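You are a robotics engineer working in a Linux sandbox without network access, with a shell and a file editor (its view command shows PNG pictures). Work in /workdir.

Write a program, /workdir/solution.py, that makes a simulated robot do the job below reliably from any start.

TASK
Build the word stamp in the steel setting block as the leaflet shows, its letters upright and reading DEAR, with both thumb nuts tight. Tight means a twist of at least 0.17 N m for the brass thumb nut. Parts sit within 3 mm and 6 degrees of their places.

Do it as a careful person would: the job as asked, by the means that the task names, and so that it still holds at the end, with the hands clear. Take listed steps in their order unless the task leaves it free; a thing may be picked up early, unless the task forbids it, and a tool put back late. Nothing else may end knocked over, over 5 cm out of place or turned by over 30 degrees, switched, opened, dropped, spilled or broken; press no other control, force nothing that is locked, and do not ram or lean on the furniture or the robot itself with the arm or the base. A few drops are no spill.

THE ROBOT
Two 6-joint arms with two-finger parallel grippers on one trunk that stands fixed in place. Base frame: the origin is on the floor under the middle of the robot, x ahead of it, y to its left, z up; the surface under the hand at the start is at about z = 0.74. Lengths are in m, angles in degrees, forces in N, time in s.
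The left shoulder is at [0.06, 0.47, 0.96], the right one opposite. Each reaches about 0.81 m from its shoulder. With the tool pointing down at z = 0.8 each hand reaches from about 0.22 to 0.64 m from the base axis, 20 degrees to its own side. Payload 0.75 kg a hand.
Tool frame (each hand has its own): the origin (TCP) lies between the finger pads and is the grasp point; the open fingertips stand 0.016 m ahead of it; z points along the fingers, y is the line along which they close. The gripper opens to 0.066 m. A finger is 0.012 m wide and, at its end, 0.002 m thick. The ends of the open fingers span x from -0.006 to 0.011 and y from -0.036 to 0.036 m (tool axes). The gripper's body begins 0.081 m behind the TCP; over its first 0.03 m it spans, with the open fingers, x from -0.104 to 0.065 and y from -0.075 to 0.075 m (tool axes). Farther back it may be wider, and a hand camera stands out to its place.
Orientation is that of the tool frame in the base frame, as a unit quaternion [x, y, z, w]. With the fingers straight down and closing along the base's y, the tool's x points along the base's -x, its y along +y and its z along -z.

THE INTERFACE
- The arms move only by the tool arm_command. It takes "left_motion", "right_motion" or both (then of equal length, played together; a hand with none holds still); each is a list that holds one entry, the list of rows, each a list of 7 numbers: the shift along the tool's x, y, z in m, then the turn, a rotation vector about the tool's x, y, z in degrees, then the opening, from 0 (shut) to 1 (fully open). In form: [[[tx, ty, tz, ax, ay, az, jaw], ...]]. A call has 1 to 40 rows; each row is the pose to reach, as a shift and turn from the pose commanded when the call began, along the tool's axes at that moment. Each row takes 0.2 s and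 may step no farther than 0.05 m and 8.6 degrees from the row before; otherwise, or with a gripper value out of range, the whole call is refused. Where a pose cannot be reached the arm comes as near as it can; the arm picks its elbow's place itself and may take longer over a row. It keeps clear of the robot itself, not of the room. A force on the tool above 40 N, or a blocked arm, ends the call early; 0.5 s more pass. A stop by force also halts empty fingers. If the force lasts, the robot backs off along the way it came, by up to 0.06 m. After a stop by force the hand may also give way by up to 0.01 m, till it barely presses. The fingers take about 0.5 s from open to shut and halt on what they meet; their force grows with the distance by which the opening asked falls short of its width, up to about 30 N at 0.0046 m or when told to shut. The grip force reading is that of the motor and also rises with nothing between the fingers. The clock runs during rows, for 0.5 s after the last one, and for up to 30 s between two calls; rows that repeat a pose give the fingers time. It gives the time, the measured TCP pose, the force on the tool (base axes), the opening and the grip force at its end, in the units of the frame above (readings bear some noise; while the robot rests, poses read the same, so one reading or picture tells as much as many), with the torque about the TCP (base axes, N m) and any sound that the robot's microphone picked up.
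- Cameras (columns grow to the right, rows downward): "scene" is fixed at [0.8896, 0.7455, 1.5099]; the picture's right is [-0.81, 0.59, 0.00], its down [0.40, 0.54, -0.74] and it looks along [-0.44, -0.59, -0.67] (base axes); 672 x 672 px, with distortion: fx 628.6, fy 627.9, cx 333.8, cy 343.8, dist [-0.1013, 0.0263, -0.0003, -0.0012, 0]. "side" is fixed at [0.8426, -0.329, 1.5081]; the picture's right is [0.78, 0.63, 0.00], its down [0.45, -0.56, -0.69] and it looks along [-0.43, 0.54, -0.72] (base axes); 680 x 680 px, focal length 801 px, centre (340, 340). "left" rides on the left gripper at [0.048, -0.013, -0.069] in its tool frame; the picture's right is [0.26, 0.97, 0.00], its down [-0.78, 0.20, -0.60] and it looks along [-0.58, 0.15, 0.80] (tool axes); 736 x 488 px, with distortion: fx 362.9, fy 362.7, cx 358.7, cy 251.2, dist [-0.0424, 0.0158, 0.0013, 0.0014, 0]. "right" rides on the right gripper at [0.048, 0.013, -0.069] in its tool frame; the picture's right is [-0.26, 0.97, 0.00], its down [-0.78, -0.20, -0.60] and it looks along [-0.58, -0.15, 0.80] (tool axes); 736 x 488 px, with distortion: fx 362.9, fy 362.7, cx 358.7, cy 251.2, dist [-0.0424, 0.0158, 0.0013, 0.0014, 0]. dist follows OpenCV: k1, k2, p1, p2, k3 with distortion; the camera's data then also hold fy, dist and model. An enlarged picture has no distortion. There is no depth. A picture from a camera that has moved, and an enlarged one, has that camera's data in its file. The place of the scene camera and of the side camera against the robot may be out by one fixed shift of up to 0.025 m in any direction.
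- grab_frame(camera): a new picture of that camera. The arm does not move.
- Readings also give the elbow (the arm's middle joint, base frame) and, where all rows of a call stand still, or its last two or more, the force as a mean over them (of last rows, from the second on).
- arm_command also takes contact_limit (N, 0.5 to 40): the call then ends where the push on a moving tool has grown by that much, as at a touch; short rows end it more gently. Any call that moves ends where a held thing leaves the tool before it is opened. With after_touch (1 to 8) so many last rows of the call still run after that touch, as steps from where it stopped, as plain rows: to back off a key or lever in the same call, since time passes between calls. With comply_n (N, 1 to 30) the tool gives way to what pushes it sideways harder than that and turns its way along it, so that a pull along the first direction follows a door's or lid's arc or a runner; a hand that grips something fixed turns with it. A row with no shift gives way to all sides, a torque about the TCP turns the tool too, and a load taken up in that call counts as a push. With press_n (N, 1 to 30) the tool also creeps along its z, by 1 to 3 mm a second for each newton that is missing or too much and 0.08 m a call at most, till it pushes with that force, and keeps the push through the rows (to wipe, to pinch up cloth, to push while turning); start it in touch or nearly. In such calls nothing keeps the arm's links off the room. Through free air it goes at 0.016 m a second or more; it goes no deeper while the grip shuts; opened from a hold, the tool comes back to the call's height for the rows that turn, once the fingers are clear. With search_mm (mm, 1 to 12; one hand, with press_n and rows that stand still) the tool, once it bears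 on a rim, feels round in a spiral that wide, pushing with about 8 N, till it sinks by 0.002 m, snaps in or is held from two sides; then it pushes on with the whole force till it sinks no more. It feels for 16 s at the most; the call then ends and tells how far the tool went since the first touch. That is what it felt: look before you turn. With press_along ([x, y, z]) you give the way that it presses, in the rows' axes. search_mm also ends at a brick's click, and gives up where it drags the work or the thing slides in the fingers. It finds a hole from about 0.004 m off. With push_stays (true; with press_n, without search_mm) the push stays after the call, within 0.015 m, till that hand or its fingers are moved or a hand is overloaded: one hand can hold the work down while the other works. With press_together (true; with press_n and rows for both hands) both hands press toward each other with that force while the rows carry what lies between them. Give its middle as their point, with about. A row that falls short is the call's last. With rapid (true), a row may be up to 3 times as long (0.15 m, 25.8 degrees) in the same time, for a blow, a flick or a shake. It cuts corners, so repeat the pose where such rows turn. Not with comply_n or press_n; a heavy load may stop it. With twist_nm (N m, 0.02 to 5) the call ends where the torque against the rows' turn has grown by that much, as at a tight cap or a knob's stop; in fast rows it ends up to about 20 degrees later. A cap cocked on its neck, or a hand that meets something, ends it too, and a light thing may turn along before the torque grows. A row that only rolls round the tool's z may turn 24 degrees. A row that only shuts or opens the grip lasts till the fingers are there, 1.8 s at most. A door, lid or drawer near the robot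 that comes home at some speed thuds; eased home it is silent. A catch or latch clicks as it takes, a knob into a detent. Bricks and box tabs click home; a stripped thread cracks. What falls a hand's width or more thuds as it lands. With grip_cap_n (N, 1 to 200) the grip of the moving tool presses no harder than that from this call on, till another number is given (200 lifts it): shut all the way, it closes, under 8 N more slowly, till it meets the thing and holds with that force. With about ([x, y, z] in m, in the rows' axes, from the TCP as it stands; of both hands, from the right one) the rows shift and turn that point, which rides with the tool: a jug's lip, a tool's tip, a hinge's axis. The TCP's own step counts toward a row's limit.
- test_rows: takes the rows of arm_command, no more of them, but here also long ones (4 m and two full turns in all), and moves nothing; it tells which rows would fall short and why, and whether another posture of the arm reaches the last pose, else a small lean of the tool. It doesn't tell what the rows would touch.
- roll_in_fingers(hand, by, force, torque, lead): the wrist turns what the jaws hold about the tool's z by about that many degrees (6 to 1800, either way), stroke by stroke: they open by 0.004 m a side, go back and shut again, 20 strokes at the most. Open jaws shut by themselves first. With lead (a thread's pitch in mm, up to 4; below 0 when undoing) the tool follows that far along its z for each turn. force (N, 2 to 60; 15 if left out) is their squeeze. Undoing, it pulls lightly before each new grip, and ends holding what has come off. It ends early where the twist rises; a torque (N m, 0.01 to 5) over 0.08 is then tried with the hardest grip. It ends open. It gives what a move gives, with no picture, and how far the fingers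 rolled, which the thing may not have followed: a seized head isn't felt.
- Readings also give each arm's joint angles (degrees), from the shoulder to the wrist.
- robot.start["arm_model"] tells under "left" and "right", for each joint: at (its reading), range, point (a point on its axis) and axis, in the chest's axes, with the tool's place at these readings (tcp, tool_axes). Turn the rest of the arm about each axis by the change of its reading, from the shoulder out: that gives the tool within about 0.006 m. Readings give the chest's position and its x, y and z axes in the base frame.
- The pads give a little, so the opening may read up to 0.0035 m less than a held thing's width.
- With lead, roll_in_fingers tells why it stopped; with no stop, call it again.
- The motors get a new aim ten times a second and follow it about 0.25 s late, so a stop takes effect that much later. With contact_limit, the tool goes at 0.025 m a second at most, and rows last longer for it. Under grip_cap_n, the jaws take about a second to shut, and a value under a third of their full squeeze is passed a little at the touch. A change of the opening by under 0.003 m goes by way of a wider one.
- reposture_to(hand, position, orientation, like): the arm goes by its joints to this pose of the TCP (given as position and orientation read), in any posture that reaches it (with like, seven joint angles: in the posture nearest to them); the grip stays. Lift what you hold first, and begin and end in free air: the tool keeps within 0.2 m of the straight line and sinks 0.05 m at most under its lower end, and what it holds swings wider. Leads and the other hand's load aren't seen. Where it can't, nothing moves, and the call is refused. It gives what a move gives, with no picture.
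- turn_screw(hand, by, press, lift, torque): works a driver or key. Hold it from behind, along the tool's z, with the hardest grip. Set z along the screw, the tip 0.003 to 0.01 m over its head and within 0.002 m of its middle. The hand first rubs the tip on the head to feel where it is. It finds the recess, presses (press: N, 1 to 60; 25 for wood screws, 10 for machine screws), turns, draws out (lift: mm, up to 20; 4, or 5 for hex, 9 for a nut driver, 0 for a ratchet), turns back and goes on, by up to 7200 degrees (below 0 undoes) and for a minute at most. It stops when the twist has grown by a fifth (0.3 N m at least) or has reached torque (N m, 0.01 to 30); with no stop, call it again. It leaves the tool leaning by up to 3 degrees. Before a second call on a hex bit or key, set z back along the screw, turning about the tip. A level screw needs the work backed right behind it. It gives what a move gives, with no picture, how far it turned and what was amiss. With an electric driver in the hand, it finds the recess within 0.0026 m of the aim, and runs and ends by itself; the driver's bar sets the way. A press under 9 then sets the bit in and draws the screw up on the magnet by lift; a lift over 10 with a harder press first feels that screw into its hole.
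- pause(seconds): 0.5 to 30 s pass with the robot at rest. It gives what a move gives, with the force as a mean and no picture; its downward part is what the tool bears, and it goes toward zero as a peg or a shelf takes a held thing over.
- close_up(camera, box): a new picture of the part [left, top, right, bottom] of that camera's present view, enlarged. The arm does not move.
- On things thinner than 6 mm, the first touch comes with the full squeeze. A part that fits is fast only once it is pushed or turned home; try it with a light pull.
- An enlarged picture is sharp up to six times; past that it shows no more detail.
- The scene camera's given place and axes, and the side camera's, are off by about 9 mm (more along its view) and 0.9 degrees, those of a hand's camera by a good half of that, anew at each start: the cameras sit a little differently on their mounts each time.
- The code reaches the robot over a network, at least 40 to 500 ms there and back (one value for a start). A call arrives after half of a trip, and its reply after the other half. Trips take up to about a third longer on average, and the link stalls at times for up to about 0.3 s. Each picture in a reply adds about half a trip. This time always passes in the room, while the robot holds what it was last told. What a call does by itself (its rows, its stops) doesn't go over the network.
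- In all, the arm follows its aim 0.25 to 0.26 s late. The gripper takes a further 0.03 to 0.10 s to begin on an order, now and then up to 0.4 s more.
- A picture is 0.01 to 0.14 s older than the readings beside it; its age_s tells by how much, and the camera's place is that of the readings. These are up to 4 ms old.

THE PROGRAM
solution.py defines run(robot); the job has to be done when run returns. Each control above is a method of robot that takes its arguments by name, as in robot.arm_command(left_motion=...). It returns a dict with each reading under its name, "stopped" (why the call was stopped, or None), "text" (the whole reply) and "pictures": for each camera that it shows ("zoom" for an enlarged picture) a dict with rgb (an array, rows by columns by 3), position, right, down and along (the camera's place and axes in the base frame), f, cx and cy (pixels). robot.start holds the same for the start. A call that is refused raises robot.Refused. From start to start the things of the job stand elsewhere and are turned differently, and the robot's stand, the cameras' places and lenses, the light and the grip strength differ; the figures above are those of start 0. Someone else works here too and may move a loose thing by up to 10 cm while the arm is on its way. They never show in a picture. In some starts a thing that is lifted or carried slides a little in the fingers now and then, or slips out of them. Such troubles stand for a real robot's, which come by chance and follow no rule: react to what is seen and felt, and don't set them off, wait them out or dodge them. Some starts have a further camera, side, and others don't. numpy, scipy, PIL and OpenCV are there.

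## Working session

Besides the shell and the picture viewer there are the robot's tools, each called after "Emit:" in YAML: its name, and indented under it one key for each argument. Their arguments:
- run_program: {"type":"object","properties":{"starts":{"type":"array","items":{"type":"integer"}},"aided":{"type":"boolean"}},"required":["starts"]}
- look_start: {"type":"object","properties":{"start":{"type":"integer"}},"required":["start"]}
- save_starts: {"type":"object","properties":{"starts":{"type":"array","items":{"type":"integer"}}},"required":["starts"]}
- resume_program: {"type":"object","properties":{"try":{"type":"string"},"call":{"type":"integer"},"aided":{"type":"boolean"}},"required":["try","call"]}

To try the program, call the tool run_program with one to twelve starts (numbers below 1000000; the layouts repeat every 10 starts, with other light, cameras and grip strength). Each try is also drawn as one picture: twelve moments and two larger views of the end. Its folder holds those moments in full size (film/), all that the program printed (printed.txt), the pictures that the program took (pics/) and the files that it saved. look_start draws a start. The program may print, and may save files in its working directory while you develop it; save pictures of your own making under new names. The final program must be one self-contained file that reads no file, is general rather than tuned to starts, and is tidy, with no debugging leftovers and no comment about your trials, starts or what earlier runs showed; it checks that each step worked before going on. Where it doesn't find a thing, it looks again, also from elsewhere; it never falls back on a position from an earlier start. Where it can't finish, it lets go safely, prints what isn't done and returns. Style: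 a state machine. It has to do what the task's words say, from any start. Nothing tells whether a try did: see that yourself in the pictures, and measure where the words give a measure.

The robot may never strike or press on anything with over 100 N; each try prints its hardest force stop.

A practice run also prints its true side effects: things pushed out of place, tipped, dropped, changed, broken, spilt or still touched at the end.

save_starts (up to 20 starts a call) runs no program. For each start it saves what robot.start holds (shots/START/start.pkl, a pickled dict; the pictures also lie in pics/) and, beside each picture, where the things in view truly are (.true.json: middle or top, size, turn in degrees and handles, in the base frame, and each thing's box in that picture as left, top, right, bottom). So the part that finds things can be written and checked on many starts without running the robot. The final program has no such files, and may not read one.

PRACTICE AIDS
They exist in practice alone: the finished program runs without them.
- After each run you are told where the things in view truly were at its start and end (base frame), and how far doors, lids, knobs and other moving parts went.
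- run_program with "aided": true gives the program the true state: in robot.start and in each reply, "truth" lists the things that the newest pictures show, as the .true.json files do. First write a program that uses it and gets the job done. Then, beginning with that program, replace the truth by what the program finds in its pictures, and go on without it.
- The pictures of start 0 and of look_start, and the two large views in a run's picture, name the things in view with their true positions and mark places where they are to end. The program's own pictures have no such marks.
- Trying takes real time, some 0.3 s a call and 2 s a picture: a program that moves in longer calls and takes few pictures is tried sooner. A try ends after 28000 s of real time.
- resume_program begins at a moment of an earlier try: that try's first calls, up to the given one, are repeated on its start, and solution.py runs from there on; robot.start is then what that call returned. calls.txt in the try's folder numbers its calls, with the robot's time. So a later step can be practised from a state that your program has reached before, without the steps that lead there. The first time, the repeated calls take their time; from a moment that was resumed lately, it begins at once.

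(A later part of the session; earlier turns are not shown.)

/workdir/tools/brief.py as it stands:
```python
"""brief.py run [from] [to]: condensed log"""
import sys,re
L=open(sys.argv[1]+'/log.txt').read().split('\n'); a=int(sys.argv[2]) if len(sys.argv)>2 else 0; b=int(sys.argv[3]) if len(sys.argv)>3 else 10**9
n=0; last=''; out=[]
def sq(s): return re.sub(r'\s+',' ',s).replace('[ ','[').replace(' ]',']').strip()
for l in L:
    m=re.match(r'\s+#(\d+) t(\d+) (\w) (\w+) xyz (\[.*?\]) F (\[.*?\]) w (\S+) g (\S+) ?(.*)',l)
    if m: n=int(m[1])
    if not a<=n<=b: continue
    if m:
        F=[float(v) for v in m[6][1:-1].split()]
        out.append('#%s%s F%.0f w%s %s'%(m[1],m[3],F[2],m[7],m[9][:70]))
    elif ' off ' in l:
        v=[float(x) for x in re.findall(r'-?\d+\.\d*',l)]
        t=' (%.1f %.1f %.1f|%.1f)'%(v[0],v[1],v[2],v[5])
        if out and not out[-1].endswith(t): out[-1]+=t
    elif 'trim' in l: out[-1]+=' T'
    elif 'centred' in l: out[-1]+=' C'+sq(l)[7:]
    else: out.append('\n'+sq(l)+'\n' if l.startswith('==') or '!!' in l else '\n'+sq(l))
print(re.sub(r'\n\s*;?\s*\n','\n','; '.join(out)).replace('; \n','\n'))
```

Emit:
run_program:
  starts: [100,101,102,103,104,105,106,107,108,109]

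```text
start 100: the program ran to its end; ended at 709 s after 299 calls; force stops 0; side effects: none; picture: runs/033_start100/film.png
truly, at the start (base frame, m): steel setting block middle [0.481, 0.105, 0.748], turned -102.0 degrees; letter frame middle [0.368, 0.099, 0.765], turned 87.0 degrees; letter block middle [0.478, 0.227, 0.756], turned -171.0 degrees; letter block middle [0.331, -0.166, 0.756], turned -86.0 degrees; letter block middle [0.314, 0.216, 0.756], turned 6.0 degrees; letter block middle [0.297, -0.02, 0.756], turned -150.0 degrees; red stamp handle middle [0.493, -0.062, 0.768], turned 17.0 degrees; brass thumb nut middle [0.442, -0.136, 0.747], turned -88.0 degrees; brass thumb nut middle [0.289, 0.085, 0.747], turned -176.0 degrees; teal cipher disc middle [0.39, -0.205, 0.746], turned 12.0 degrees; white end cap middle [0.315, -0.215, 0.75], turned 90.0 degrees; stamp leaflet middle [0.39, 0.479, 0.873], turned -90.0 degrees; yellow cipher disc middle [0.47, -0.205, 0.746], turned 137.0 degrees; pencil middle [0.621, -0.04, 0.827], turned 91.0 degrees; colored pencil middle [0.621, -0.031, 0.826], turned 90.0 degrees; colored pencil middle [0.621, -0.023, 0.827], turned 89.0 degrees
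truly, at the end (base frame, m): steel setting block middle [0.48, 0.106, 0.748], turned -102.0 degrees; letter frame middle [0.48, 0.106, 0.775], turned 78.0 degrees; letter block middle [0.487, 0.137, 0.763], turned -102.0 degrees; letter block middle [0.478, 0.074, 0.771], turned -102.0 degrees; letter block middle [0.461, 0.016, 0.756], turned -101.0 degrees; letter block middle [0.297, -0.02, 0.756], turned -150.0 degrees; red stamp handle middle [0.493, -0.062, 0.768], turned 17.0 degrees; brass thumb nut middle [0.442, -0.136, 0.747], turned -88.0 degrees; brass thumb nut middle [0.289, 0.085, 0.747], turned -176.0 degrees; stamp leaflet middle [0.39, 0.479, 0.873], turned -90.0 degrees; steel knurled nut middle [0.312, -0.29, 0.747], turned 90.0 degrees; maple bridge middle [0.33, -0.405, 0.745], turned -87.0 degrees; white end cap middle [0.315, -0.215, 0.75], turned 90.0 degrees; red cipher disc middle [0.39, -0.285, 0.746], turned -176.0 degrees; green iron foot middle [0.435, -0.405, 0.81], turned -90.0 degrees; teal cipher disc middle [0.39, -0.205, 0.746], turned 12.0 degrees
truly, parts that move: ink pad lid turns from 0 (shut) to 178 (open) degrees: 178 at the start, 178 to 178 on the way, 178 at the end
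The frame is put in place.
The letter D is put in place.
The letter E is put in place.
verify: the letter A is not where it was left
choose: there is no way to get at the letter A
choose: there is no way to get at the letter A
choose: there is no way to get at the letter A
choose: there is no way to get at the letter A
choose: there is no way to get at the letter A
choose: there is no way to get at the letter A
choose: there is no way to get at the letter A
choose: there is no way to get at the letter A
choose: there is no way to get at the letter A
choose: there is no way to get at the letter A
choose: there is no way to get at the letter A
choose: there is no way to get at the letter A
Not done: the letter A is not put in place.
Not done: the letter R is not put in place.
Not done: the handle is not put in place.
Not done: the first nut is not put in place.
Not done: the first nut is not run down.
Not done: the second nut is not put in place.
Not done: the second nut is not made snug.
Not done: the first nut is not tightened.
Not done: the second nut is not tightened.

start 101: the program ran to its end; ended at 1157 s after 421 calls; force stops 0; side effects: none; picture: runs/033_start101/film.png
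truly, at the start (base frame, m): steel setting block middle [0.456, 0.107, 0.748], turned -94.0 degrees; letter frame middle [0.28, -0.066, 0.765], turned -71.0 degrees; letter block middle [0.45, -0.036, 0.756], turned 113.0 degrees; letter block middle [0.439, 0.238, 0.756], turned -27.0 degrees; letter block middle [0.49, 0.248, 0.756], turned -174.0 degrees; letter block middle [0.44, 0.286, 0.756], turned -19.0 degrees; red stamp handle middle [0.308, 0.11, 0.768], turned -100.0 degrees; brass thumb nut middle [0.319, 0.267, 0.747], turned -33.0 degrees; brass thumb nut middle [0.372, 0.214, 0.747], turned -50.0 degrees; teal cipher disc middle [0.39, -0.155, 0.746], turned 12.0 degrees; white end cap middle [0.315, -0.165, 0.75], turned 90.0 degrees; yellow cipher disc middle [0.47, -0.155, 0.746], turned 137.0 degrees; stamp leaflet middle [0.378, 0.535, 0.873], turned -88.0 degrees; pencil middle [0.621, 0.011, 0.827], turned 91.0 degrees; colored pencil middle [0.621, 0.019, 0.826], turned 90.0 degrees; colored pencil middle [0.621, 0.027, 0.827], turned 89.0 degrees
truly, at the end (base frame, m): steel setting block middle [0.451, 0.112, 0.748], turned -96.0 degrees; letter frame middle [0.451, 0.112, 0.775], turned -97.0 degrees; letter block middle [0.455, 0.144, 0.763], turned -97.0 degrees; letter block middle [0.452, 0.122, 0.763], turned -97.0 degrees; letter block middle [0.45, 0.101, 0.763], turned -98.0 degrees; letter block middle [0.333, 0.034, 0.756], turned 59.0 degrees; red stamp handle middle [0.308, 0.11, 0.768], turned -100.0 degrees; brass thumb nut middle [0.319, 0.267, 0.747], turned -33.0 degrees; brass thumb nut middle [0.372, 0.214, 0.747], turned -50.0 degrees; maple bridge middle [0.33, -0.355, 0.745], turned -87.0 degrees; steel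 knurled nut middle [0.312, -0.24, 0.747], turned 90.0 degrees; stamp leaflet middle [0.378, 0.535, 0.873], turned -88.0 degrees; green iron foot middle [0.435, -0.355, 0.81], turned -90.0 degrees; red cipher disc middle [0.39, -0.235, 0.746], turned -176.0 degrees; brass post middle [0.472, -0.491, 0.799], turned 90.0 degrees; white end cap middle [0.315, -0.165, 0.75], turned 90.0 degrees
truly, parts that move: ink pad lid turns from 0 (shut) to 178 (open) degrees: 178 at the start, 178 to 178 on the way, 178 at the end
The frame is put in place.
The letter D is put in place.
The letter E is put in place.
The letter A is put in place.
insert: the letter R does not go in
insert: the letter R does not go in
insert: the letter R does not go in
insert: the letter R does not go in
Not done: the letter R is not put in place.
Not done: the handle is not put in place.
Not done: the first nut is not put in place.
Not done: the first nut is not run down.
Not done: the second nut is not put in place.
Not done: the second nut is not made snug.
Not done: the first nut is not tightened.
Not done: the second nut is not tightened.

start 102: the program ran to its end; ended at 2365 s after 1007 calls; force stops 1, the hardest at 40 N; side effects: none; picture: runs/033_start102/film.png
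truly, at the start (base frame, m): steel setting block middle [0.479, 0.066, 0.748], turned -94.0 degrees; letter frame middle [0.399, 0.099, 0.765], turned -82.0 degrees; letter block middle [0.457, -0.047, 0.756], turned -80.0 degrees; letter block middle [0.48, 0.241, 0.756], turned 49.0 degrees; letter block middle [0.394, 0.221, 0.756], turned 143.0 degrees; letter block middle [0.457, 0.192, 0.756], turned 176.0 degrees; red stamp handle middle [0.315, 0.123, 0.768], turned -101.0 degrees; brass thumb nut middle [0.394, -0.058, 0.747], turned -11.0 degrees; brass thumb nut middle [0.388, -0.124, 0.747], turned -10.0 degrees; white end cap middle [0.315, -0.215, 0.75], turned 90.0 degrees; teal cipher disc middle [0.39, -0.205, 0.746], turned 12.0 degrees; used-up tape core middle [0.545, 0.22, 0.749], turned 90.0 degrees; steel knurled nut middle [0.312, -0.29, 0.747], turned 90.0 degrees; yellow cipher disc middle [0.47, -0.205, 0.746], turned 137.0 degrees; red cipher disc middle [0.39, -0.285, 0.746], turned -176.0 degrees; tape spool middle [0.617, 0.061, 0.784], turned 160.0 degrees
truly, at the end (base frame, m): steel setting block middle [0.466, 0.103, 0.748], turned -95.0 degrees; letter frame middle [0.411, 0.048, 0.766], turned -94.0 degrees; letter block middle [0.413, 0.079, 0.756], turned -94.0 degrees; letter block middle [0.412, 0.058, 0.756], turned -94.0 degrees; letter block middle [0.41, 0.037, 0.756], turned -95.0 degrees; letter block middle [0.408, 0.015, 0.756], turned -94.0 degrees; red stamp handle middle [0.411, 0.048, 0.8], turned -94.0 degrees; brass thumb nut middle [0.407, -0.006, 0.788], turned 121.0 degrees; brass thumb nut middle [0.47, 0.139, 0.755], turned 3.0 degrees; stamp leaflet middle [0.368, 0.494, 0.873], turned -88.0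 degrees; steel knurled nut middle [0.312, -0.29, 0.747], turned 90.0 degrees; maple bridge middle [0.33, -0.405, 0.745], turned -87.0 degrees; white end cap middle [0.315, -0.215, 0.75], turned 90.0 degrees; red cipher disc middle [0.39, -0.285, 0.746], turned -176.0 degrees; green iron foot middle [0.435, -0.405, 0.81], turned -90.0 degrees; teal cipher disc middle [0.39, -0.205, 0.746], turned 12.0 degrees
truly, parts that move: ink pad lid turns from 0 (shut) to 178 (open) degrees: 178 at the start, 178 to 178 on the way, 178 at the end
The frame is put in place.
The letter D is put in place.
pick: the fingers do not get down to the letter E
pick: the fingers do not get down to the letter E
insert: the letter E does not go in
The letter E is put in place.
insert: the letter A does not go in
pick: the setting block is not where it was
pick: arm_command was refused: row 1 steps farther than a row can; nothing moved
The letter A is put in place.
The letter R is put in place.
insert: the left arm was stopped: stopped in row 12 (left hand): the held thing left the tool; the commanded pose is now the measured one
The handle is put in place.
The first nut is put in place.
screw: the fingers do not come to rest round the first nut
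screw: the fingers do not come to rest round the first nut
The first nut is run down.
insert: the setting block is not where it was
choose: not found: [setting block]
choose: not found: [setting block]
survey: the left arm was stopped: stopped in row 12 (left hand): the force on the tool passed its limit at 40 N (the readings are from after the stop); the commanded pose is now the measured one
verify: the second nut is not where it was left
Not done: the second nut is not put in place.
Not done: the second nut is not made snug.
Not done: the first nut is not tightened.
Not done: the second nut is not tightened.

start 103: the program ran to its end; ended at 1592 s after 825 calls; force stops 0; side effects: none; picture: runs/033_start103/film.png
truly, at the start (base frame, m): steel setting block middle [0.485, 0.052, 0.748], turned -107.0 degrees; letter frame middle [0.391, 0.09, 0.765], turned -86.0 degrees; letter block middle [0.406, -0.097, 0.756], turned 71.0 degrees; letter block middle [0.438, 0.228, 0.756], turned -71.0 degrees; letter block middle [0.301, 0.188, 0.756], turned -160.0 degrees; letter block middle [0.491, 0.183, 0.756], turned 106.0 degrees; red stamp handle middle [0.309, 0.091, 0.768], turned 79.0 degrees; brass thumb nut middle [0.356, -0.07, 0.747], turned 106.0 degrees; brass thumb nut middle [0.351, -0.132, 0.747], turned 167.0 degrees; white end cap middle [0.315, -0.215, 0.75], turned 90.0 degrees; teal cipher disc middle [0.39, -0.205, 0.746], turned 12.0 degrees; steel knurled nut middle [0.312, -0.29, 0.747], turned 90.0 degrees; red cipher disc middle [0.39, -0.285, 0.746], turned -176.0 degrees; yellow cipher disc middle [0.47, -0.205, 0.746], turned 137.0 degrees; purple cipher disc middle [0.47, -0.285, 0.746], turned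 -82.0 degrees; maple bridge middle [0.33, -0.405, 0.745], turned -87.0 degrees
truly, at the end (base frame, m): steel setting block middle [0.462, 0.022, 0.748], turned -106.0 degrees; letter frame middle [0.46, 0.013, 0.778], turned 75.0 degrees; letter block middle [0.468, 0.044, 0.765], turned -105.0 degrees; letter block middle [0.462, 0.023, 0.766], turned -105.0 degrees; letter block middle [0.457, 0.002, 0.767], turned -106.0 degrees; letter block middle [0.451, -0.018, 0.768], turned -105.0 degrees; red stamp handle middle [0.46, 0.015, 0.811], turned -105.0 degrees; brass thumb nut middle [0.475, 0.066, 0.796], turned -119.0 degrees; brass thumb nut middle [0.446, -0.038, 0.803], turned -139.0 degrees; steel knurled nut middle [0.312, -0.29, 0.747], turned 90.0 degrees; white end cap middle [0.315, -0.215, 0.75], turned 90.0 degrees; red cipher disc middle [0.39, -0.285, 0.746], turned -176.0 degrees; maple bridge middle [0.33, -0.405, 0.745], turned -87.0 degrees; teal cipher disc middle [0.39, -0.205, 0.746], turned 12.0 degrees; green iron foot middle [0.435, -0.405, 0.81], turned -90.0 degrees; purple cipher disc middle [0.47, -0.285, 0.746], turned -82.0 degrees
truly, parts that move: ink pad lid turns from 0 (shut) to 178 (open) degrees: 178 at the start, 178 to 178 on the way, 178 at the end
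The frame is put in place.
The letter D is put in place.
The letter E is put in place.
The letter A is put in place.
The letter R is put in place.
The handle is put in place.
The first nut is put in place.
screw: the fingers do not come to rest round the first nut
The first nut is run down.
The second nut is put in place.
screw: the fingers do not come to rest round the second nut
screw: the fingers do not come to rest round the second nut
The second nut is made snug.
screw: the fingers do not come to rest round the first nut
screw: the fingers do not come to rest round the first nut
choose: there is no way to get at the first nut
choose: there is no way to get at the first nut
choose: there is no way to get at the first nut
choose: there is no way to get at the first nut
choose: there is no way to get at the first nut
choose: there is no way to get at the first nut
choose: there is no way to get at the first nut
choose: there is no way to get at the first nut
choose: there is no way to get at the first nut
choose: there is no way to get at the first nut
choose: there is no way to get at the first nut
choose: there is no way to get at the first nut
Not done: the first nut is not tightened.
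Not done: the second nut is not tightened.

start 104: the program ran to its end; ended at 1495 s after 612 calls; force stops 0; side effects: none; picture: runs/033_start104/film.png
truly, at the start (base frame, m): steel setting block middle [0.497, 0.081, 0.748], turned -88.0 degrees; letter frame middle [0.393, 0.024, 0.765], turned -94.0 degrees; letter block middle [0.516, -0.072, 0.756], turned 40.0 degrees; letter block middle [0.369, 0.183, 0.756], turned 25.0 degrees; letter block middle [0.291, 0.137, 0.756], turned -59.0 degrees; letter block middle [0.374, 0.137, 0.756], turned 114.0 degrees; red stamp handle middle [0.312, 0.034, 0.768], turned 63.0 degrees; brass thumb nut middle [0.327, -0.171, 0.747], turned 82.0 degrees; brass thumb nut middle [0.459, -0.1, 0.747], turned 84.0 degrees; white end cap middle [0.315, -0.215, 0.75], turned 90.0 degrees; teal cipher disc middle [0.39, -0.205, 0.746], turned 12.0 degrees; steel knurled nut middle [0.312, -0.29, 0.747], turned 90.0 degrees; yellow cipher disc middle [0.47, -0.205, 0.746], turned 137.0 degrees; red cipher disc middle [0.39, -0.285, 0.746], turned -176.0 degrees; used-up tape core middle [0.545, 0.22, 0.749], turned 90.0 degrees; purple cipher disc middle [0.47, -0.285, 0.746], turned -82.0 degrees
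truly, at the end (base frame, m): steel setting block middle [0.473, 0.103, 0.748], turned -88.0 degrees; letter frame middle [0.473, 0.104, 0.775], turned -88.0 degrees; letter block middle [0.472, 0.136, 0.763], turned -88.0 degrees; letter block middle [0.472, 0.114, 0.763], turned -88.0 degrees; letter block middle [0.473, 0.093, 0.763], turned -88.0 degrees; letter block middle [0.474, 0.071, 0.763], turned -88.0 degrees; red stamp handle middle [0.322, -0.007, 0.768], turned 30.0 degrees; brass thumb nut middle [0.327, -0.171, 0.747], turned 82.0 degrees; brass thumb nut middle [0.459, -0.1, 0.747], turned 84.0 degrees; stamp leaflet middle [0.377, 0.504, 0.873], turned -91.0 degrees; steel knurled nut middle [0.312, -0.29, 0.747], turned 90.0 degrees; maple bridge middle [0.33, -0.405, 0.745], turned -87.0 degrees; white end cap middle [0.315, -0.215, 0.75], turned 90.0 degrees; red cipher disc middle [0.39, -0.285, 0.746], turned -176.0 degrees; green iron foot middle [0.435, -0.405, 0.81], turned -90.0 degrees; teal cipher disc middle [0.39, -0.205, 0.746], turned 12.0 degrees
truly, parts that move: ink pad lid turns from 0 (shut) to 178 (open) degrees: 178 at the start, 178 to 178 on the way, 178 at the end
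The frame is put in place.
The frame is put in place.
The letter D is put in place.
The letter E is put in place.
The letter A is put in place.
The letter R is put in place.
insert: the setting block is not where it was
insert: the setting block is not where it was
insert: the setting block is not where it was
insert: the setting block is not where it was
insert: the setting block is not where it was
insert: the setting block is not where it was
insert: the setting block is not where it was
insert: the setting block is not where it was
insert: the setting block is not where it was
insert: the setting block is not where it was
insert: the setting block is not where it was
Not done: the handle is not put in place.
Not done: the first nut is not put in place.
Not done: the first nut is not run down.
Not done: the second nut is not put in place.
Not done: the second nut is not made snug.
Not done: the first nut is not tightened.
Not done: the second nut is not tightened.

start 105: the program ran to its end; ended at 2274 s after 893 calls; force stops 0; side effects: none; picture: runs/033_start105/film.png
truly, at the start (base frame, m): steel setting block middle [0.463, 0.152, 0.748], turned -91.0 degrees; letter frame middle [0.363, 0.138, 0.765], turned -86.0 degrees; letter block middle [0.407, -0.083, 0.756], turned 69.0 degrees; letter block middle [0.296, 0.093, 0.756], turned 25.0 degrees; letter block middle [0.427, 0.283, 0.756], turned 115.0 degrees; letter block middle [0.39, 0.24, 0.756], turned 1.0 degrees; red stamp handle middle [0.302, -0.036, 0.768], turned -97.0 degrees; brass thumb nut middle [0.461, 0.028, 0.747], turned -142.0 degrees; brass thumb nut middle [0.367, -0.006, 0.747], turned -155.0 degrees; teal cipher disc middle [0.39, -0.155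, 0.746], turned 12.0 degrees; white end cap middle [0.315, -0.165, 0.75], turned 90.0 degrees; yellow cipher disc middle [0.47, -0.155, 0.746], turned 137.0 degrees; stamp leaflet middle [0.381, 0.551, 0.873], turned -92.0 degrees; red cipher disc middle [0.39, -0.235, 0.746], turned -176.0 degrees; steel knurled nut middle [0.312, -0.24, 0.747], turned 90.0 degrees; used-up tape core middle [0.545, 0.27, 0.749], turned 90.0 degrees
truly, at the end (base frame, m): steel setting block middle [0.461, 0.152, 0.748], turned -91.0 degrees; letter frame middle [0.461, 0.152, 0.775], turned -91.0 degrees; letter block middle [0.461, 0.184, 0.763], turned -91.0 degrees; letter block middle [0.461, 0.162, 0.763], turned -91.0 degrees; letter block middle [0.461, 0.141, 0.763], turned -90.0 degrees; letter block middle [0.461, 0.12, 0.763], turned -90.0 degrees; red stamp handle middle [0.462, 0.149, 0.811], turned -90.0 degrees; brass thumb nut middle [0.324, 0.012, 0.747], turned -136.0 degrees; brass thumb nut middle [0.461, 0.098, 0.795], turned 55.0 degrees; maple bridge middle [0.33, -0.355, 0.745], turned -87.0 degrees; steel knurled nut middle [0.312, -0.24, 0.747], turned 90.0 degrees; stamp leaflet middle [0.383, 0.56, 0.873], turned -92.0 degrees; green iron foot middle [0.435, -0.355, 0.81], turned -90.0 degrees; red cipher disc middle [0.39, -0.235, 0.746], turned -176.0 degrees; brass post middle [0.472, -0.491, 0.799], turned 90.0 degrees; white end cap middle [0.315, -0.165, 0.75], turned 90.0 degrees
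truly, parts that move: ink pad lid turns from 0 (shut) to 178 (open) degrees: 178 at the start, 178 to 178 on the way, 178 at the end
The frame is put in place.
The letter D is put in place.
The letter E is put in place.
The letter A is put in place.
The letter R is put in place.
insert: the handle does not go in
The handle is put in place.
The first nut is put in place.
screw: the fingers do not come to rest round the first nut
The first nut is run down.
insert: the second nut does not go in
insert: the second nut does not go in
insert: the second nut does not go in
insert: the second nut does not go in
insert: the second nut does not go in
Not done: the second nut is not put in place.
Not done: the second nut is not made snug.
Not done: the first nut is not tightened.
Not done: the second nut is not tightened.

start 106: the program ran to its end; ended at 2730 s after 1214 calls; force stops 0; side effects: none; picture: runs/033_start106/film.png
truly, at the start (base frame, m): steel setting block middle [0.474, 0.081, 0.748], turned -65.0 degrees; letter frame middle [0.366, 0.163, 0.765], turned -89.0 degrees; letter block middle [0.318, -0.09, 0.756], turned 80.0 degrees; letter block middle [0.312, 0.153, 0.756], turned -144.0 degrees; letter block middle [0.311, 0.249, 0.756], turned -99.0 degrees; letter block middle [0.501, 0.249, 0.756], turned -115.0 degrees; red stamp handle middle [0.292, 0.038, 0.768], turned -107.0 degrees; brass thumb nut middle [0.368, -0.029, 0.747], turned 172.0 degrees; brass thumb nut middle [0.318, -0.163, 0.747], turned -78.0 degrees; white end cap middle [0.315, -0.215, 0.75], turned 90.0 degrees; teal cipher disc middle [0.39, -0.205, 0.746], turned 12.0 degrees; yellow cipher disc middle [0.47, -0.205, 0.746], turned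 137.0 degrees; steel knurled nut middle [0.312, -0.29, 0.747], turned 90.0 degrees; red cipher disc middle [0.39, -0.285, 0.746], turned -176.0 degrees; pencil middle [0.621, -0.039, 0.827], turned 91.0 degrees; colored pencil middle [0.621, -0.031, 0.826], turned 90.0 degrees
truly, at the end (base frame, m): steel setting block middle [0.46, 0.106, 0.748], turned -71.0 degrees; letter frame middle [0.46, 0.105, 0.775], turned -71.0 degrees; letter block middle [0.45, 0.136, 0.763], turned -71.0 degrees; letter block middle [0.457, 0.116, 0.763], turned -71.0 degrees; letter block middle [0.463, 0.095, 0.763], turned -71.0 degrees; letter block middle [0.47, 0.075, 0.763], turned -71.0 degrees; red stamp handle middle [0.461, 0.105, 0.808], turned -71.0 degrees; brass thumb nut middle [0.443, 0.156, 0.797], turned 178.0 degrees; brass thumb nut middle [0.478, 0.054, 0.795], turned -179.0 degrees; steel knurled nut middle [0.312, -0.29, 0.747], turned 90.0 degrees; stamp leaflet middle [0.387, 0.502, 0.873], turned -90.0 degrees; maple bridge middle [0.33, -0.405, 0.745], turned -87.0 degrees; white end cap middle [0.315, -0.215, 0.75], turned 90.0 degrees; red cipher disc middle [0.39, -0.285, 0.746], turned -176.0 degrees; green iron foot middle [0.435, -0.405, 0.81], turned -90.0 degrees; teal cipher disc middle [0.39, -0.205, 0.746], turned 12.0 degrees
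truly, parts that move: ink pad lid turns from 0 (shut) to 178 (open) degrees: 178 at the start, 178 to 178 on the way, 178 at the end
The frame is put in place.
The frame is put in place.
The letter D is put in place.
The letter E is put in place.
The letter A is put in place.
The letter R is put in place.
insert: the setting block is not where it was
insert: the setting block is not where it was
The handle is put in place.
The first nut is put in place.
The first nut is run down.
The second nut is put in place.
screw: the left arm was stopped: stopped in row 6 (left hand): the held thing left the tool; the commanded pose is now the measured one
screw: the hand was pushed off the second nut
The second nut is made snug.
screw: the hand was pushed off the first nut
screw: the fingers do not come to rest round the first nut
screw: the fingers do not come to rest round the first nut
screw: the left arm was stopped: stopped in row 6 (left hand): the held thing left the tool; the commanded pose is now the measured one
screw: the hand was pushed off the first nut
screw: the fingers do not come to rest round the first nut
screw: the fingers do not come to rest round the first nut
screw: the fingers do not come to rest round the first nut
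screw: the fingers do not come to rest round the first nut
screw: the fingers do not come to rest round the first nut
screw: the fingers do not come to rest round the first nut
screw: the fingers do not come to rest round the first nut
screw: the fingers do not come to rest round the first nut
screw: the left arm was stopped: stopped in row 6 (left hand): the held thing left the tool; the commanded pose is now the measured one
Not done: the first nut is not tightened.
Not done: the second nut is not tightened.

start 107: the program ran to its end; ended at 1377 s after 621 calls; force stops 0; side effects: none; picture: runs/033_start107/film.png
truly, at the start (base frame, m): steel setting block middle [0.484, 0.0, 0.748], turned 73.0 degrees; letter frame middle [0.376, -0.013, 0.765], turned -85.0 degrees; letter block middle [0.367, -0.132, 0.756], turned 178.0 degrees; letter block middle [0.457, 0.168, 0.756], turned -2.0 degrees; letter block middle [0.357, 0.22, 0.756], turned 70.0 degrees; letter block middle [0.32, 0.022, 0.756], turned -90.0 degrees; red stamp handle middle [0.298, 0.152, 0.768], turned 98.0 degrees; brass thumb nut middle [0.374, 0.097, 0.747], turned -16.0 degrees; brass thumb nut middle [0.293, -0.093, 0.747], turned 112.0 degrees; white end cap middle [0.315, -0.215, 0.75], turned 90.0 degrees; teal cipher disc middle [0.39, -0.205, 0.746], turned 12.0 degrees; steel knurled nut middle [0.312, -0.29, 0.747], turned 90.0 degrees; red cipher disc middle [0.39, -0.285, 0.746], turned -176.0 degrees; yellow cipher disc middle [0.47, -0.205, 0.746], turned 137.0 degrees; purple cipher disc middle [0.47, -0.285, 0.746], turned -82.0 degrees; stamp leaflet middle [0.379, 0.492, 0.873], turned -93.0 degrees
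truly, at the end (base frame, m): steel setting block middle [0.47, 0.022, 0.748], turned 70.0 degrees; letter frame middle [0.478, 0.012, 0.772], turned -129.0 degrees; letter block middle [0.49, 0.045, 0.772], turned -128.0 degrees; letter block middle [0.477, 0.027, 0.773], turned -127.0 degrees; letter block middle [0.464, 0.01, 0.773], turned -127.0 degrees; letter block middle [0.451, -0.007, 0.774], turned -129.0 degrees; red stamp handle middle [0.506, -0.009, 0.769], turned -126.0 degrees; brass thumb nut middle [0.528, 0.041, 0.768], turned -131.0 degrees; brass thumb nut middle [0.465, -0.046, 0.771], turned 49.0 degrees; stamp leaflet middle [0.379, 0.492, 0.873], turned -93.0 degrees; steel knurled nut middle [0.312, -0.29, 0.747], turned 90.0 degrees; maple bridge middle [0.33, -0.405, 0.745], turned -87.0 degrees; white end cap middle [0.315, -0.215, 0.75], turned 90.0 degrees; red cipher disc middle [0.39, -0.285, 0.746], turned -176.0 degrees; green iron foot middle [0.435, -0.405, 0.81], turned -90.0 degrees; teal cipher disc middle [0.39, -0.205, 0.746], turned 12.0 degrees
truly, parts that move: ink pad lid turns from 0 (shut) to 178 (open) degrees: 178 at the start, 178 to 178 on the way, 178 at the end
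insert: the setting block is not where it was
The frame is put in place.
The frame is put in place.
The letter D is put in place.
The letter E is put in place.
The letter A is put in place.
The letter R is put in place.
The handle is put in place.
The first nut is put in place.
The first nut is run down.
The second nut is put in place.
screw: the right arm was stopped: stopped in row 11 (right hand): the held thing left the tool; the commanded pose is now the measured one
screw: the setting block is not where it was
screw: the setting block is not where it was
screw: the setting block is not where it was
screw: the setting block is not where it was
screw: the setting block is not where it was
screw: the setting block is not where it was
screw: the setting block is not where it was
screw: the setting block is not where it was
screw: the setting block is not where it was
screw: the setting block is not where it was
screw: the setting block is not where it was
screw: the setting block is not where it was
screw: the setting block is not where it was
Not done: the second nut is not made snug.
Not done: the first nut is not tightened.
Not done: the second nut is not tightened.

start 108: the program ran to its end; ended at 1178 s after 450 calls; force stops 0; side effects: none; picture: runs/033_start108/film.png
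truly, at the start (base frame, m): steel setting block middle [0.426, 0.14, 0.748], turned -123.0 degrees; letter frame middle [0.292, -0.003, 0.765], turned -77.0 degrees; letter block middle [0.395, 0.329, 0.756], turned 22.0 degrees; letter block middle [0.503, 0.303, 0.756], turned -89.0 degrees; letter block middle [0.32, 0.335, 0.756], turned -1.0 degrees; letter block middle [0.418, 0.258, 0.756], turned 48.0 degrees; red stamp handle middle [0.299, 0.215, 0.768], turned -84.0 degrees; brass thumb nut middle [0.412, 0.015, 0.747], turned -77.0 degrees; brass thumb nut middle [0.517, -0.003, 0.747], turned 36.0 degrees; white end cap middle [0.315, -0.115, 0.75], turned 90.0 degrees; teal cipher disc middle [0.39, -0.105, 0.746], turned 12.0 degrees; stamp leaflet middle [0.367, 0.595, 0.873], turned -91.0 degrees; steel knurled nut middle [0.312, -0.19, 0.747], turned 90.0 degrees; yellow cipher disc middle [0.47, -0.105, 0.746], turned 137.0 degrees; red cipher disc middle [0.39, -0.185, 0.746], turned -176.0 degrees; used-up tape core middle [0.545, 0.32, 0.749], turned 90.0 degrees
truly, at the end (base frame, m): steel setting block middle [0.426, 0.14, 0.748], turned -123.0 degrees; letter frame middle [0.426, 0.14, 0.775], turned -123.0 degrees; letter block middle [0.443, 0.167, 0.763], turned -122.0 degrees; letter block middle [0.432, 0.148, 0.763], turned -122.0 degrees; letter block middle [0.32, 0.335, 0.756], turned -1.0 degrees; letter block middle [0.418, 0.258, 0.756], turned 48.0 degrees; red stamp handle middle [0.299, 0.215, 0.768], turned -84.0 degrees; brass thumb nut middle [0.412, 0.015, 0.747], turned -77.0 degrees; brass thumb nut middle [0.517, -0.003, 0.747], turned 36.0 degrees; maple bridge middle [0.33, -0.305, 0.745], turned -87.0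 degrees; brass post middle [0.472, -0.441, 0.799], turned 90.0 degrees; steel knurled nut middle [0.312, -0.19, 0.747], turned 90.0 degrees; green iron foot middle [0.435, -0.305, 0.81], turned -90.0 degrees; white cipher disc middle [0.39, -0.455, 0.746], turned -129.0 degrees; brass post middle [0.472, -0.489, 0.799], turned 90.0 degrees; red cipher disc middle [0.39, -0.185, 0.746], turned -176.0 degrees
truly, parts that move: ink pad lid turns from 0 (shut) to 178 (open) degrees: 178 at the start, 178 to 178 on the way, 178 at the end
The frame is put in place.
The letter D is put in place.
The letter E is put in place.
pick: the fingers do not get down to the letter A
pick: the letter A is not where it was
pick: the letter A is not where it was
pick: the letter A is not where it was
pick: the fingers do not get down to the letter A
pick: the letter A is not where it was
pick: the letter A is not where it was
pick: the fingers do not get down to the letter A
pick: the letter A is not where it was
pick: the letter A is not where it was
pick: the fingers do not get down to the letter A
pick: the letter A is not where it was
pick: the letter A is not where it was
pick: the fingers do not get down to the letter A
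Not done: the letter A is not put in place.
Not done: the letter R is not put in place.
Not done: the handle is not put in place.
Not done: the first nut is not put in place.
Not done: the first nut is not run down.
Not done: the second nut is not put in place.
Not done: the second nut is not made snug.
Not done: the first nut is not tightened.
Not done: the second nut is not tightened.

start 109: the program ran to its end; ended at 1298 s after 434 calls; force stops 0; side effects: none; picture: runs/033_start109/film.png
truly, at the start (base frame, m): steel setting block middle [0.455, 0.17, 0.748], turned -90.0 degrees; letter frame middle [0.369, 0.102, 0.765], turned -89.0 degrees; letter block middle [0.516, 0.213, 0.756], turned -138.0 degrees; letter block middle [0.376, 0.332, 0.756], turned 151.0 degrees; letter block middle [0.418, 0.02, 0.756], turned -170.0 degrees; letter block middle [0.491, 0.293, 0.756], turned 28.0 degrees; red stamp handle middle [0.307, 0.214, 0.768], turned -98.0 degrees; brass thumb nut middle [0.383, -0.03, 0.747], turned 19.0 degrees; brass thumb nut middle [0.489, 0.012, 0.747], turned -103.0 degrees; white end cap middle [0.315, -0.115, 0.75], turned 90.0 degrees; teal cipher disc middle [0.39, -0.105, 0.746], turned 12.0 degrees; steel knurled nut middle [0.312, -0.19, 0.747], turned 90.0 degrees; red cipher disc middle [0.39, -0.185, 0.746], turned -176.0 degrees; yellow cipher disc middle [0.47, -0.105, 0.746], turned 137.0 degrees; used-up tape core middle [0.545, 0.32, 0.749], turned 90.0 degrees; purple cipher disc middle [0.47, -0.185, 0.746], turned -82.0 degrees
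truly, at the end (base frame, m): steel setting block middle [0.437, 0.179, 0.748], turned -89.0 degrees; letter frame middle [0.438, 0.179, 0.775], turned -89.0 degrees; letter block middle [0.438, 0.211, 0.763], turned -90.0 degrees; letter block middle [0.316, -0.007, 0.75], turned 19.0 degrees; letter block middle [0.438, 0.147, 0.763], turned -89.0 degrees; letter block middle [0.491, 0.293, 0.756], turned 28.0 degrees; red stamp handle middle [0.307, 0.214, 0.768], turned -98.0 degrees; brass thumb nut middle [0.383, -0.03, 0.747], turned 19.0 degrees; brass thumb nut middle [0.489, 0.012, 0.747], turned -103.0 degrees; maple bridge middle [0.33, -0.305, 0.745], turned -87.0 degrees; brass post middle [0.472, -0.441, 0.799], turned 90.0 degrees; green iron foot middle [0.435, -0.305, 0.81], turned -90.0 degrees; steel knurled nut middle [0.312, -0.19, 0.747], turned 90.0 degrees; white cipher disc middle [0.39, -0.455, 0.746], turned -129.0 degrees; brass post middle [0.472, -0.489, 0.799], turned 90.0 degrees; stamp leaflet middle [0.367, 0.587, 0.873], turned -94.0 degrees
truly, parts that move: ink pad lid turns from 0 (shut) to 178 (open) degrees: 178 at the start, 178 to 178 on the way, 178 at the end
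The frame is put in place.
The letter D is put in place.
The letter E is put in place.
verify: the letter A is not where it was left
insert: the letter A does not go in
insert: the letter A does not go in
insert: the letter A does not go in
insert: the letter A does not go in
Not done: the letter A is not put in place.
Not done: the letter R is not put in place.
Not done: the handle is not put in place.
Not done: the first nut is not put in place.
Not done: the first nut is not run down.
Not done: the second nut is not put in place.
Not done: the second nut is not made snug.
Not done: the first nut is not tightened.
Not done: the second nut is not tightened.
```

```bash
cd /workdir; grep -n "^== INSERT letter A\|TROUBLE" runs/033_start100/log.txt | head -4; python tools/brief.py runs/033_start100 195 262 | cut -c1-1100
```

```text
431:== INSERT letter A at 175 cpu 68
500:!! TROUBLE the letter A is not where it was left
570:== INSERT letter A at 224 cpu 97
677:!! TROUBLE there is no way to get at the letter A
#195l F3 w22.8  (-1.6 0.6 -4.4|-0.5); #196l F3 w22.8  (-1.5 0.8 -1.3|-0.5); #197l F7 w22.8  (-1.4 0.9 -0.8|-0.6); #198l F10 w22.8  (-1.6 1.1 -0.7|-0.6)
inserted True 0.7; #199l F0 w29.6 ; #200l F-3 w29.6 ; #201l F-2 w66.1 
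== VERIFY letter A at 201 cpu 71
look v202 left
sight setting block NO 0.99/0.25 moved [0.17 0.73 0.22 -0.09 0.02 0.05]
surprise setting block 9506
find setting block True 0.63/0.38 table [471.08 61.07 0.01 -0. -0.02 78.77]
sight frame ok 0.57/0.57 moved [1.3 -1.17 -0.89 -5.48 0.3 -0.02]
surprise frame 290
-> frame on setting block [1.91 -0.71 8.66 -5.69 0.33 0.03] chi 5
sight letter A NO 0.39/0.72 moved [0.55 6.51 0.7 -5.91 3.03 5.17]
sight letter A NO 0.62/0.19 moved [-7.81 0.07 -4.91 -7.78 -8.18 -2.22]
!! TROUBLE the letter A is not where it was left
>> verify: the letter A is not where it was left
== RECOVER letter A at 202 cpu 74
; #203l F-2 w66.1 ; #204l F-2 w66.1 ; #205l F-2 w66.1 
== SURVEY letter A at 205 cpu 74
; #206l F-1 w66.1 
look v207 left
sight frame NO 0.39/0.60 moved [0. -0.42 0.33 0.34 -0.1 -0.15]
sight letter E NO 0.33/0.70 moved [-0.16 -0.07 -0.06 0.11 0.02 0.02]
sight letter A NO 0.46/0.84 moved [-5.39 -4.51 4.1 21.63 -8.7 -1.2]
find letter A False
find letter A False
find letter A False
find letter A False; #208l F-0 w66.1 ; #209r F-1 w65.7 
look v210 right
sight frame NO 0.45/0.75 moved [-0.24 -0.27 0.1 -0.13 0.19 0.02]
sight letter E NO 0.32/0.66 moved [0.3 0.27 -0.53 -0.14 0.12 0.03]
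sight letter A NO 0.42/0.86 moved [-6.81 7.01 13.04 7.58 -24.27 9.22]
find letter A False
find letter A False
find letter A False
find letter A False; #211r F1 w65.7 ; #212l F-1 w66.1 
look v213 left
sight frame NO 0.46/0.60 moved [-0.2 -0.17 0.04 0.14 -0.05 -0.13]
sight letter D NO 0.42/0.78 moved [-0.38 0.05 -0.32 -0. -0.44 -0.01]
sight letter E NO 0.33/0.72 moved [0.07 -0.04 0.05 0.08 0.08 0.01]
find letter A False
find letter A False
find letter A False
find letter A True 0.69/1.00 table [467.38 110.72 28.08 -1.4 11.17 -101.42]
== CHOOSE letter A at 213 cpu 91
move letter A left hold [1.2 0. 35.5 0. 0.] -> frame [-10.75 0. -3.1 0. 0. 180.]
== PICK letter A at 213 cpu 92
; #214l F-0 w66.1 
look v215 left
sight setting block NO 0.43/0.43 moved [-0.3 0.63 0.2 0.01 0.01 -0.]
sight frame NO 0.45/0.66 moved [-0.1 0.66 0.19 -0.03 0.04 0.04]
sight letter E NO 0.28/0.69 moved [0.46 0.2 0.1 -0.05 0.1 -0.]
sight letter A ok 0.67/0.90 moved [4.12 8.91 -7.45 -0.61 0.57 -1.81]
surprise letter A 77
-> letter A on table [474.2 106.24 20.27 -1.57 12.02 -103.24] chi 20; #216l F2 w35.8 
look v217 left
sight setting block NO 0.45/0.43 moved [0.05 0.55 0.17 0.08 -0.09 0.14]
sight frame NO 0.36/0.67 moved [-0.66 0.71 0.49 0.06 0.08 0.09]
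sight letter E NO 0.27/0.66 moved [-0.07 -0.48 0.23 0.18 0.04 0.12]
sight letter A ok 0.53/0.82 moved [0.13 0.89 -3.76 -0.24 1.31 -1.14]
-> letter A on table [474.32 105.72 16.75 -1.13 12.52 -103.87] chi 19; #218l F1 w35.8  (-0.1 -0.8 -8.0|-0.1) T; #219l F1 w35.8  (-2.3 3.1 -6.1|0.1) T; #220l F1 w35.8  (-1.5 1.8 -6.8|0.1); #221l F1 w35.8  (-1.1 1.3 -4.7|0.2); #222l F0 w35.8  (-0.2 0.7 -0.8|0.2); #223l F1 w35.8  (0.6 0.1 -0.2|0.2); #224l F0 w23.9 
== INSERT letter A at 224 cpu 97
; #225l F1 w23.6 
look v226 left
sight letter A ok 0.71/0.75 moved [2. 2.55 -3.03 5.25 -2.08 -0.92]
surprise letter A 35
-> letter A on left [-2.29 2.5 39.94 -1.41 177.58 -8.08] chi 5
sight letter D NO 0.40/0.80 moved [-1.16 1.66 -0.2 -0.29 -0.6 -0.37]
sight setting block ok 0.60/0.25 moved [-4.76 0.81 0.03 0.01 0.1 -0.05]
surprise setting block 64
-> setting block on table [470.03 57.1 0.04 -0.03 0.02 78.53] chi 2
sight frame NO 0.45/0.42 moved [5.25 0.24 -0.25 1.06 0.93 -0.13]; #227l F1 w23.6 ; #228l F6 w23.5 
look v229 left
sight letter A ok 0.79/0.76 moved [2.06 0.79 -0.28 1.29 -2.34 0.62]
surprise letter A 37
-> letter A on left [-4.32 3.28 40. -0.57 175.14 -9.88] chi 1
sight frame NO 0.43/0.27 moved [-0.06 0.11 -0.46 0.04 0.07 0.11]
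sight letter D NO 0.32/0.78 moved [-1.25 -0.01 -0.23 0.05 -0.53 -0.04]
sight letter E NO 0.21/0.70 moved [-2.15 -0.58 0.33 0.52 -0.42 -0.16] (1.9 2.4 -10.3|-0.4) T; #230l F3 w23.4  (-8.1 5.7 -10.0|0.2) T; #231l F2 w23.3  (0.3 3.2 -8.1|0.1) T; #232l F5 w23.0  (2.1 2.8 -5.2|0.5) T; #233l F0 w23.0  (-1.2 2.6 -25.4|0.2); #234l F1 w23.0  (-0.7 2.6 -25.5|-0.1); #235l F2 w23.0  (-0.2 2.5 -24.1|0.0); #236l F2 w23.0  (0.1 2.7 -22.3|0.0); #237l F6 w22.9  (-0.2 2.9 -21.9|-0.1); #238l F3 w22.9  (-0.1 2.8 -21.9|0.0); #239l F9 w22.9  (-0.9 3.0 -20.9|0.0); #240l F7 w22.9 stopped in row 5 (left hand): it sank and bears again, or is held from; #241l F7 w22.9 stopped in row 5 (left hand): it sank and bears again, or is held from
look v242 left
sight letter A ok 0.66/0.73 moved [1.17 1.44 5.21 0.53 -3.27 2.12]
surprise letter A 124
-> letter A on left [-5.18 4.15 34.83 2.34 171.76 -10.32] chi 8
sight frame NO 0.45/0.28 moved [-0.24 -0.45 -1.21 0.28 0.13 0.17]
sight letter D NO 0.21/0.73 moved [0.37 0.49 0.03 -0.41 0.19 0.]
sight letter E NO 0.25/0.65 moved [-1.23 0.08 -0.53 -0.41 -0.2 -0.08]
inserted False 9.1; #243l F0 w22.9 
look v244 left
sight letter A ok 0.69/0.74 moved [5.34 -1.13 1.16 -2.22 -9.76 0.67]
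surprise letter A 319
-> letter A on left [-10.28 2.97 33. 2.11 162.2 -6.78] chi 11
sight frame NO 0.47/0.29 moved [-0. -0.55 -0.64 0.1 -0.03 0.17]
sight letter D NO 0.17/0.81 moved [-1.79 -0.01 0.09 0.06 -0.71 -0.07]
sight letter E NO 0.23/0.72 moved [-1.91 -0.43 -0.01 0.37 -0.33 -0.04] (4.8 5.6 -12.1|0.5) T; #245l F-2 w22.9  (-3.3 9.3 -1.3|0.6) (-3.3 9.3 -18.3|0.6); #246l F-0 w22.9  (-9.0 8.2 -31.1|0.2); #247l F0 w22.9  (-6.1 9.8 -26.8|0.5); #248l F-1 w22.9  (-3.3 9.3 -19.7|0.6); #249l F0 w22.9  (-5.8 9.5 -27.1|0.5); #250l F0 w22.9  (-3.0 9.4 -19.7|0.6); #251l F0 w22.9  (-3.6 9.4 -21.7|0.6); #252l F0 w22.9  (-1.2 9.0 -14.3|0.8); #253l F0 w22.9  (-1.1 9.0 -14.2|0.8); #254l F0 w22.9  (-2.6 9.4 -14.5|0.7); #255l F1 w22.9  (-2.7 9.3 -11.0|0.7); #256l F8 w22.9  (-3.5 9.7 -10.4|0.7); #257l F7 w22.9 stopped in row 5 (left hand): it sank and bears again, or is held from
inserted True -0.0; #258l F4 w30.0 ; #259l F0 w29.8 ; #260l F-0 w66.1 ; #261l F-0 w66.1 
== VERIFY letter A at 261 cpu 104
look v262 left
sight setting block ok 0.54/0.31 moved [1.66 -0.08 -0.06 0.03 0.02 -0.23]
-> setting block on table [469.88 57.08 0.04 -0.02 0.08 78.18] chi 5
sight frame NO 0.37/0.53 moved [-2.63 -0.67 -0.24 0.1 -0.15 0.29]
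sight letter A NO 0.27/0.88 moved [0.81 3.81 0.03 -11.35 1.05 3.34]
sight letter A ok 0.98/0.66 moved [22.15 -7.2 -6.03 -5.86 0.39 1.1]
surprise letter A 441
-> letter A on frame [-41.4 1.88 -8.74 0.71 9.12 -178.85] chi 23
== CHOOSE letter A at 262 cpu 105
sits letter A False frame [-41.4 1.88 -8.74 0.71 9.12 -178.85]
!! TROUBLE there is no way to get at the letter A
>> choose: there is no way to get at the letter A
== RECOVER frame at 262 cpu 106
```

```bash
cd /workdir && for s in 101 102 103 104 105 106 107 108 109; do echo "--- $s"; awk '/^   #/{split($1,a,"#"); n=a[2]} /TROUBLE/{print n, substr($0,12,70)} /^>> The/{print n, substr($0,4,40)}' runs/033_start$s/log.txt | awk '{k=$0; sub(/^[0-9]+ /,"",k); if(k!=p) printf "%s%s", (NR>1?"; ":""), $0; else printf ",%s",$1; p=k} END{print ""}' | sed 's/is put in place./ok/g; s/The //g; s/the //g'; done
```

```text
--- 101
39 frame ok; 99 letter D ok; 132 letter E ok; 193 letter A ok; 264 letter R does not go in,305,360,408
--- 102
41 frame ok; 116 letter D ok; 203 fingers do not get down to letter E,243; 322 letter E does not go in; 364 letter E ok; 414 letter A does not go in; 456 setting block is not where it was; 468 arm_command was refused: row 1 steps farther than a row can; nothing m; 503 letter A ok; 537 letter R ok; 553 left arm was stopped: stopped in row 12 (left hand): held thin; 599 handle ok; 661 first nut ok; 684 fingers do not come to rest round first nut,706; 788 first nut is run down.; 864 setting block is not where it was; 893 not found: [setting block],926; 954 left arm was stopped: stopped in row 12 (left hand): force on ; 993 second nut is not where it was left
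--- 103
34 frame ok; 123 letter D ok; 182 letter E ok; 213 letter A ok; 256 letter R ok; 297 handle ok; 335 first nut ok; 365 fingers do not come to rest round first nut; 437 first nut is run down.; 493 second nut ok; 529 fingers do not come to rest round second nut,562; 700 second nut is made snug.; 749 fingers do not come to rest round first nut,784; 787 there is no way to get at first nut,790,793,796,799,802,805,808,811,814,817,820
--- 104
78 frame ok,108; 171 letter D ok; 207 letter E ok; 247 letter A ok; 286 letter R ok; 340 setting block is not where it was,392,407,422,497,512,527,542,557,572,587
--- 105
46 frame ok; 102 letter D ok; 141 letter E ok; 177 letter A ok; 214 letter R ok; 363 handle does not go in; 446 handle ok; 482 first nut ok; 508 fingers do not come to rest round first nut; 595 first nut is run down.; 672 second nut does not go in,727,772,827,880
--- 106
47 frame ok,76; 109 letter D ok; 141 letter E ok; 177 letter A ok; 234 letter R ok; 248 setting block is not where it was,263; 402 handle ok; 438 first nut ok; 501 first nut is run down.; 561 second nut ok; 730 left arm was stopped: stopped in row 6 (left hand): held thing; 775 hand was pushed off second nut; 799 second nut is made snug.; 842 hand was pushed off first nut; 871 fingers do not come to rest round first nut,898; 922 left arm was stopped: stopped in row 6 (left hand): held thing; 945 hand was pushed off first nut; 978 fingers do not come to rest round first nut,1013,1040,1074,1101,1130,1157,1186; 1209 left arm was stopped: stopped in row 6 (left hand): held thing
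--- 107
24 setting block is not where it was; 61 frame ok,136; 194 letter D ok; 232 letter E ok; 274 letter A ok; 309 letter R ok; 350 handle ok; 389 first nut ok; 471 first nut is run down.; 503 second nut ok; 525 right arm was stopped: stopped in row 11 (right hand): held th; 530 setting block is not where it was,537,544,551,558,565,572,579,586,593,600,607,614
--- 108
43 frame ok; 99 letter D ok; 137 letter E ok; 178 fingers do not get down to letter A; 184 letter A is not where it was,195,206; 253 fingers do not get down to letter A; 259 letter A is not where it was,270; 317 fingers do not get down to letter A; 323 letter A is not where it was,334; 381 fingers do not get down to letter A; 387 letter A is not where it was,398; 445 fingers do not get down to letter A
--- 109
58 frame ok; 93 letter D ok; 149 letter E ok; 182 letter A is not where it was left; 282 letter A does not go in,332,377,419
```

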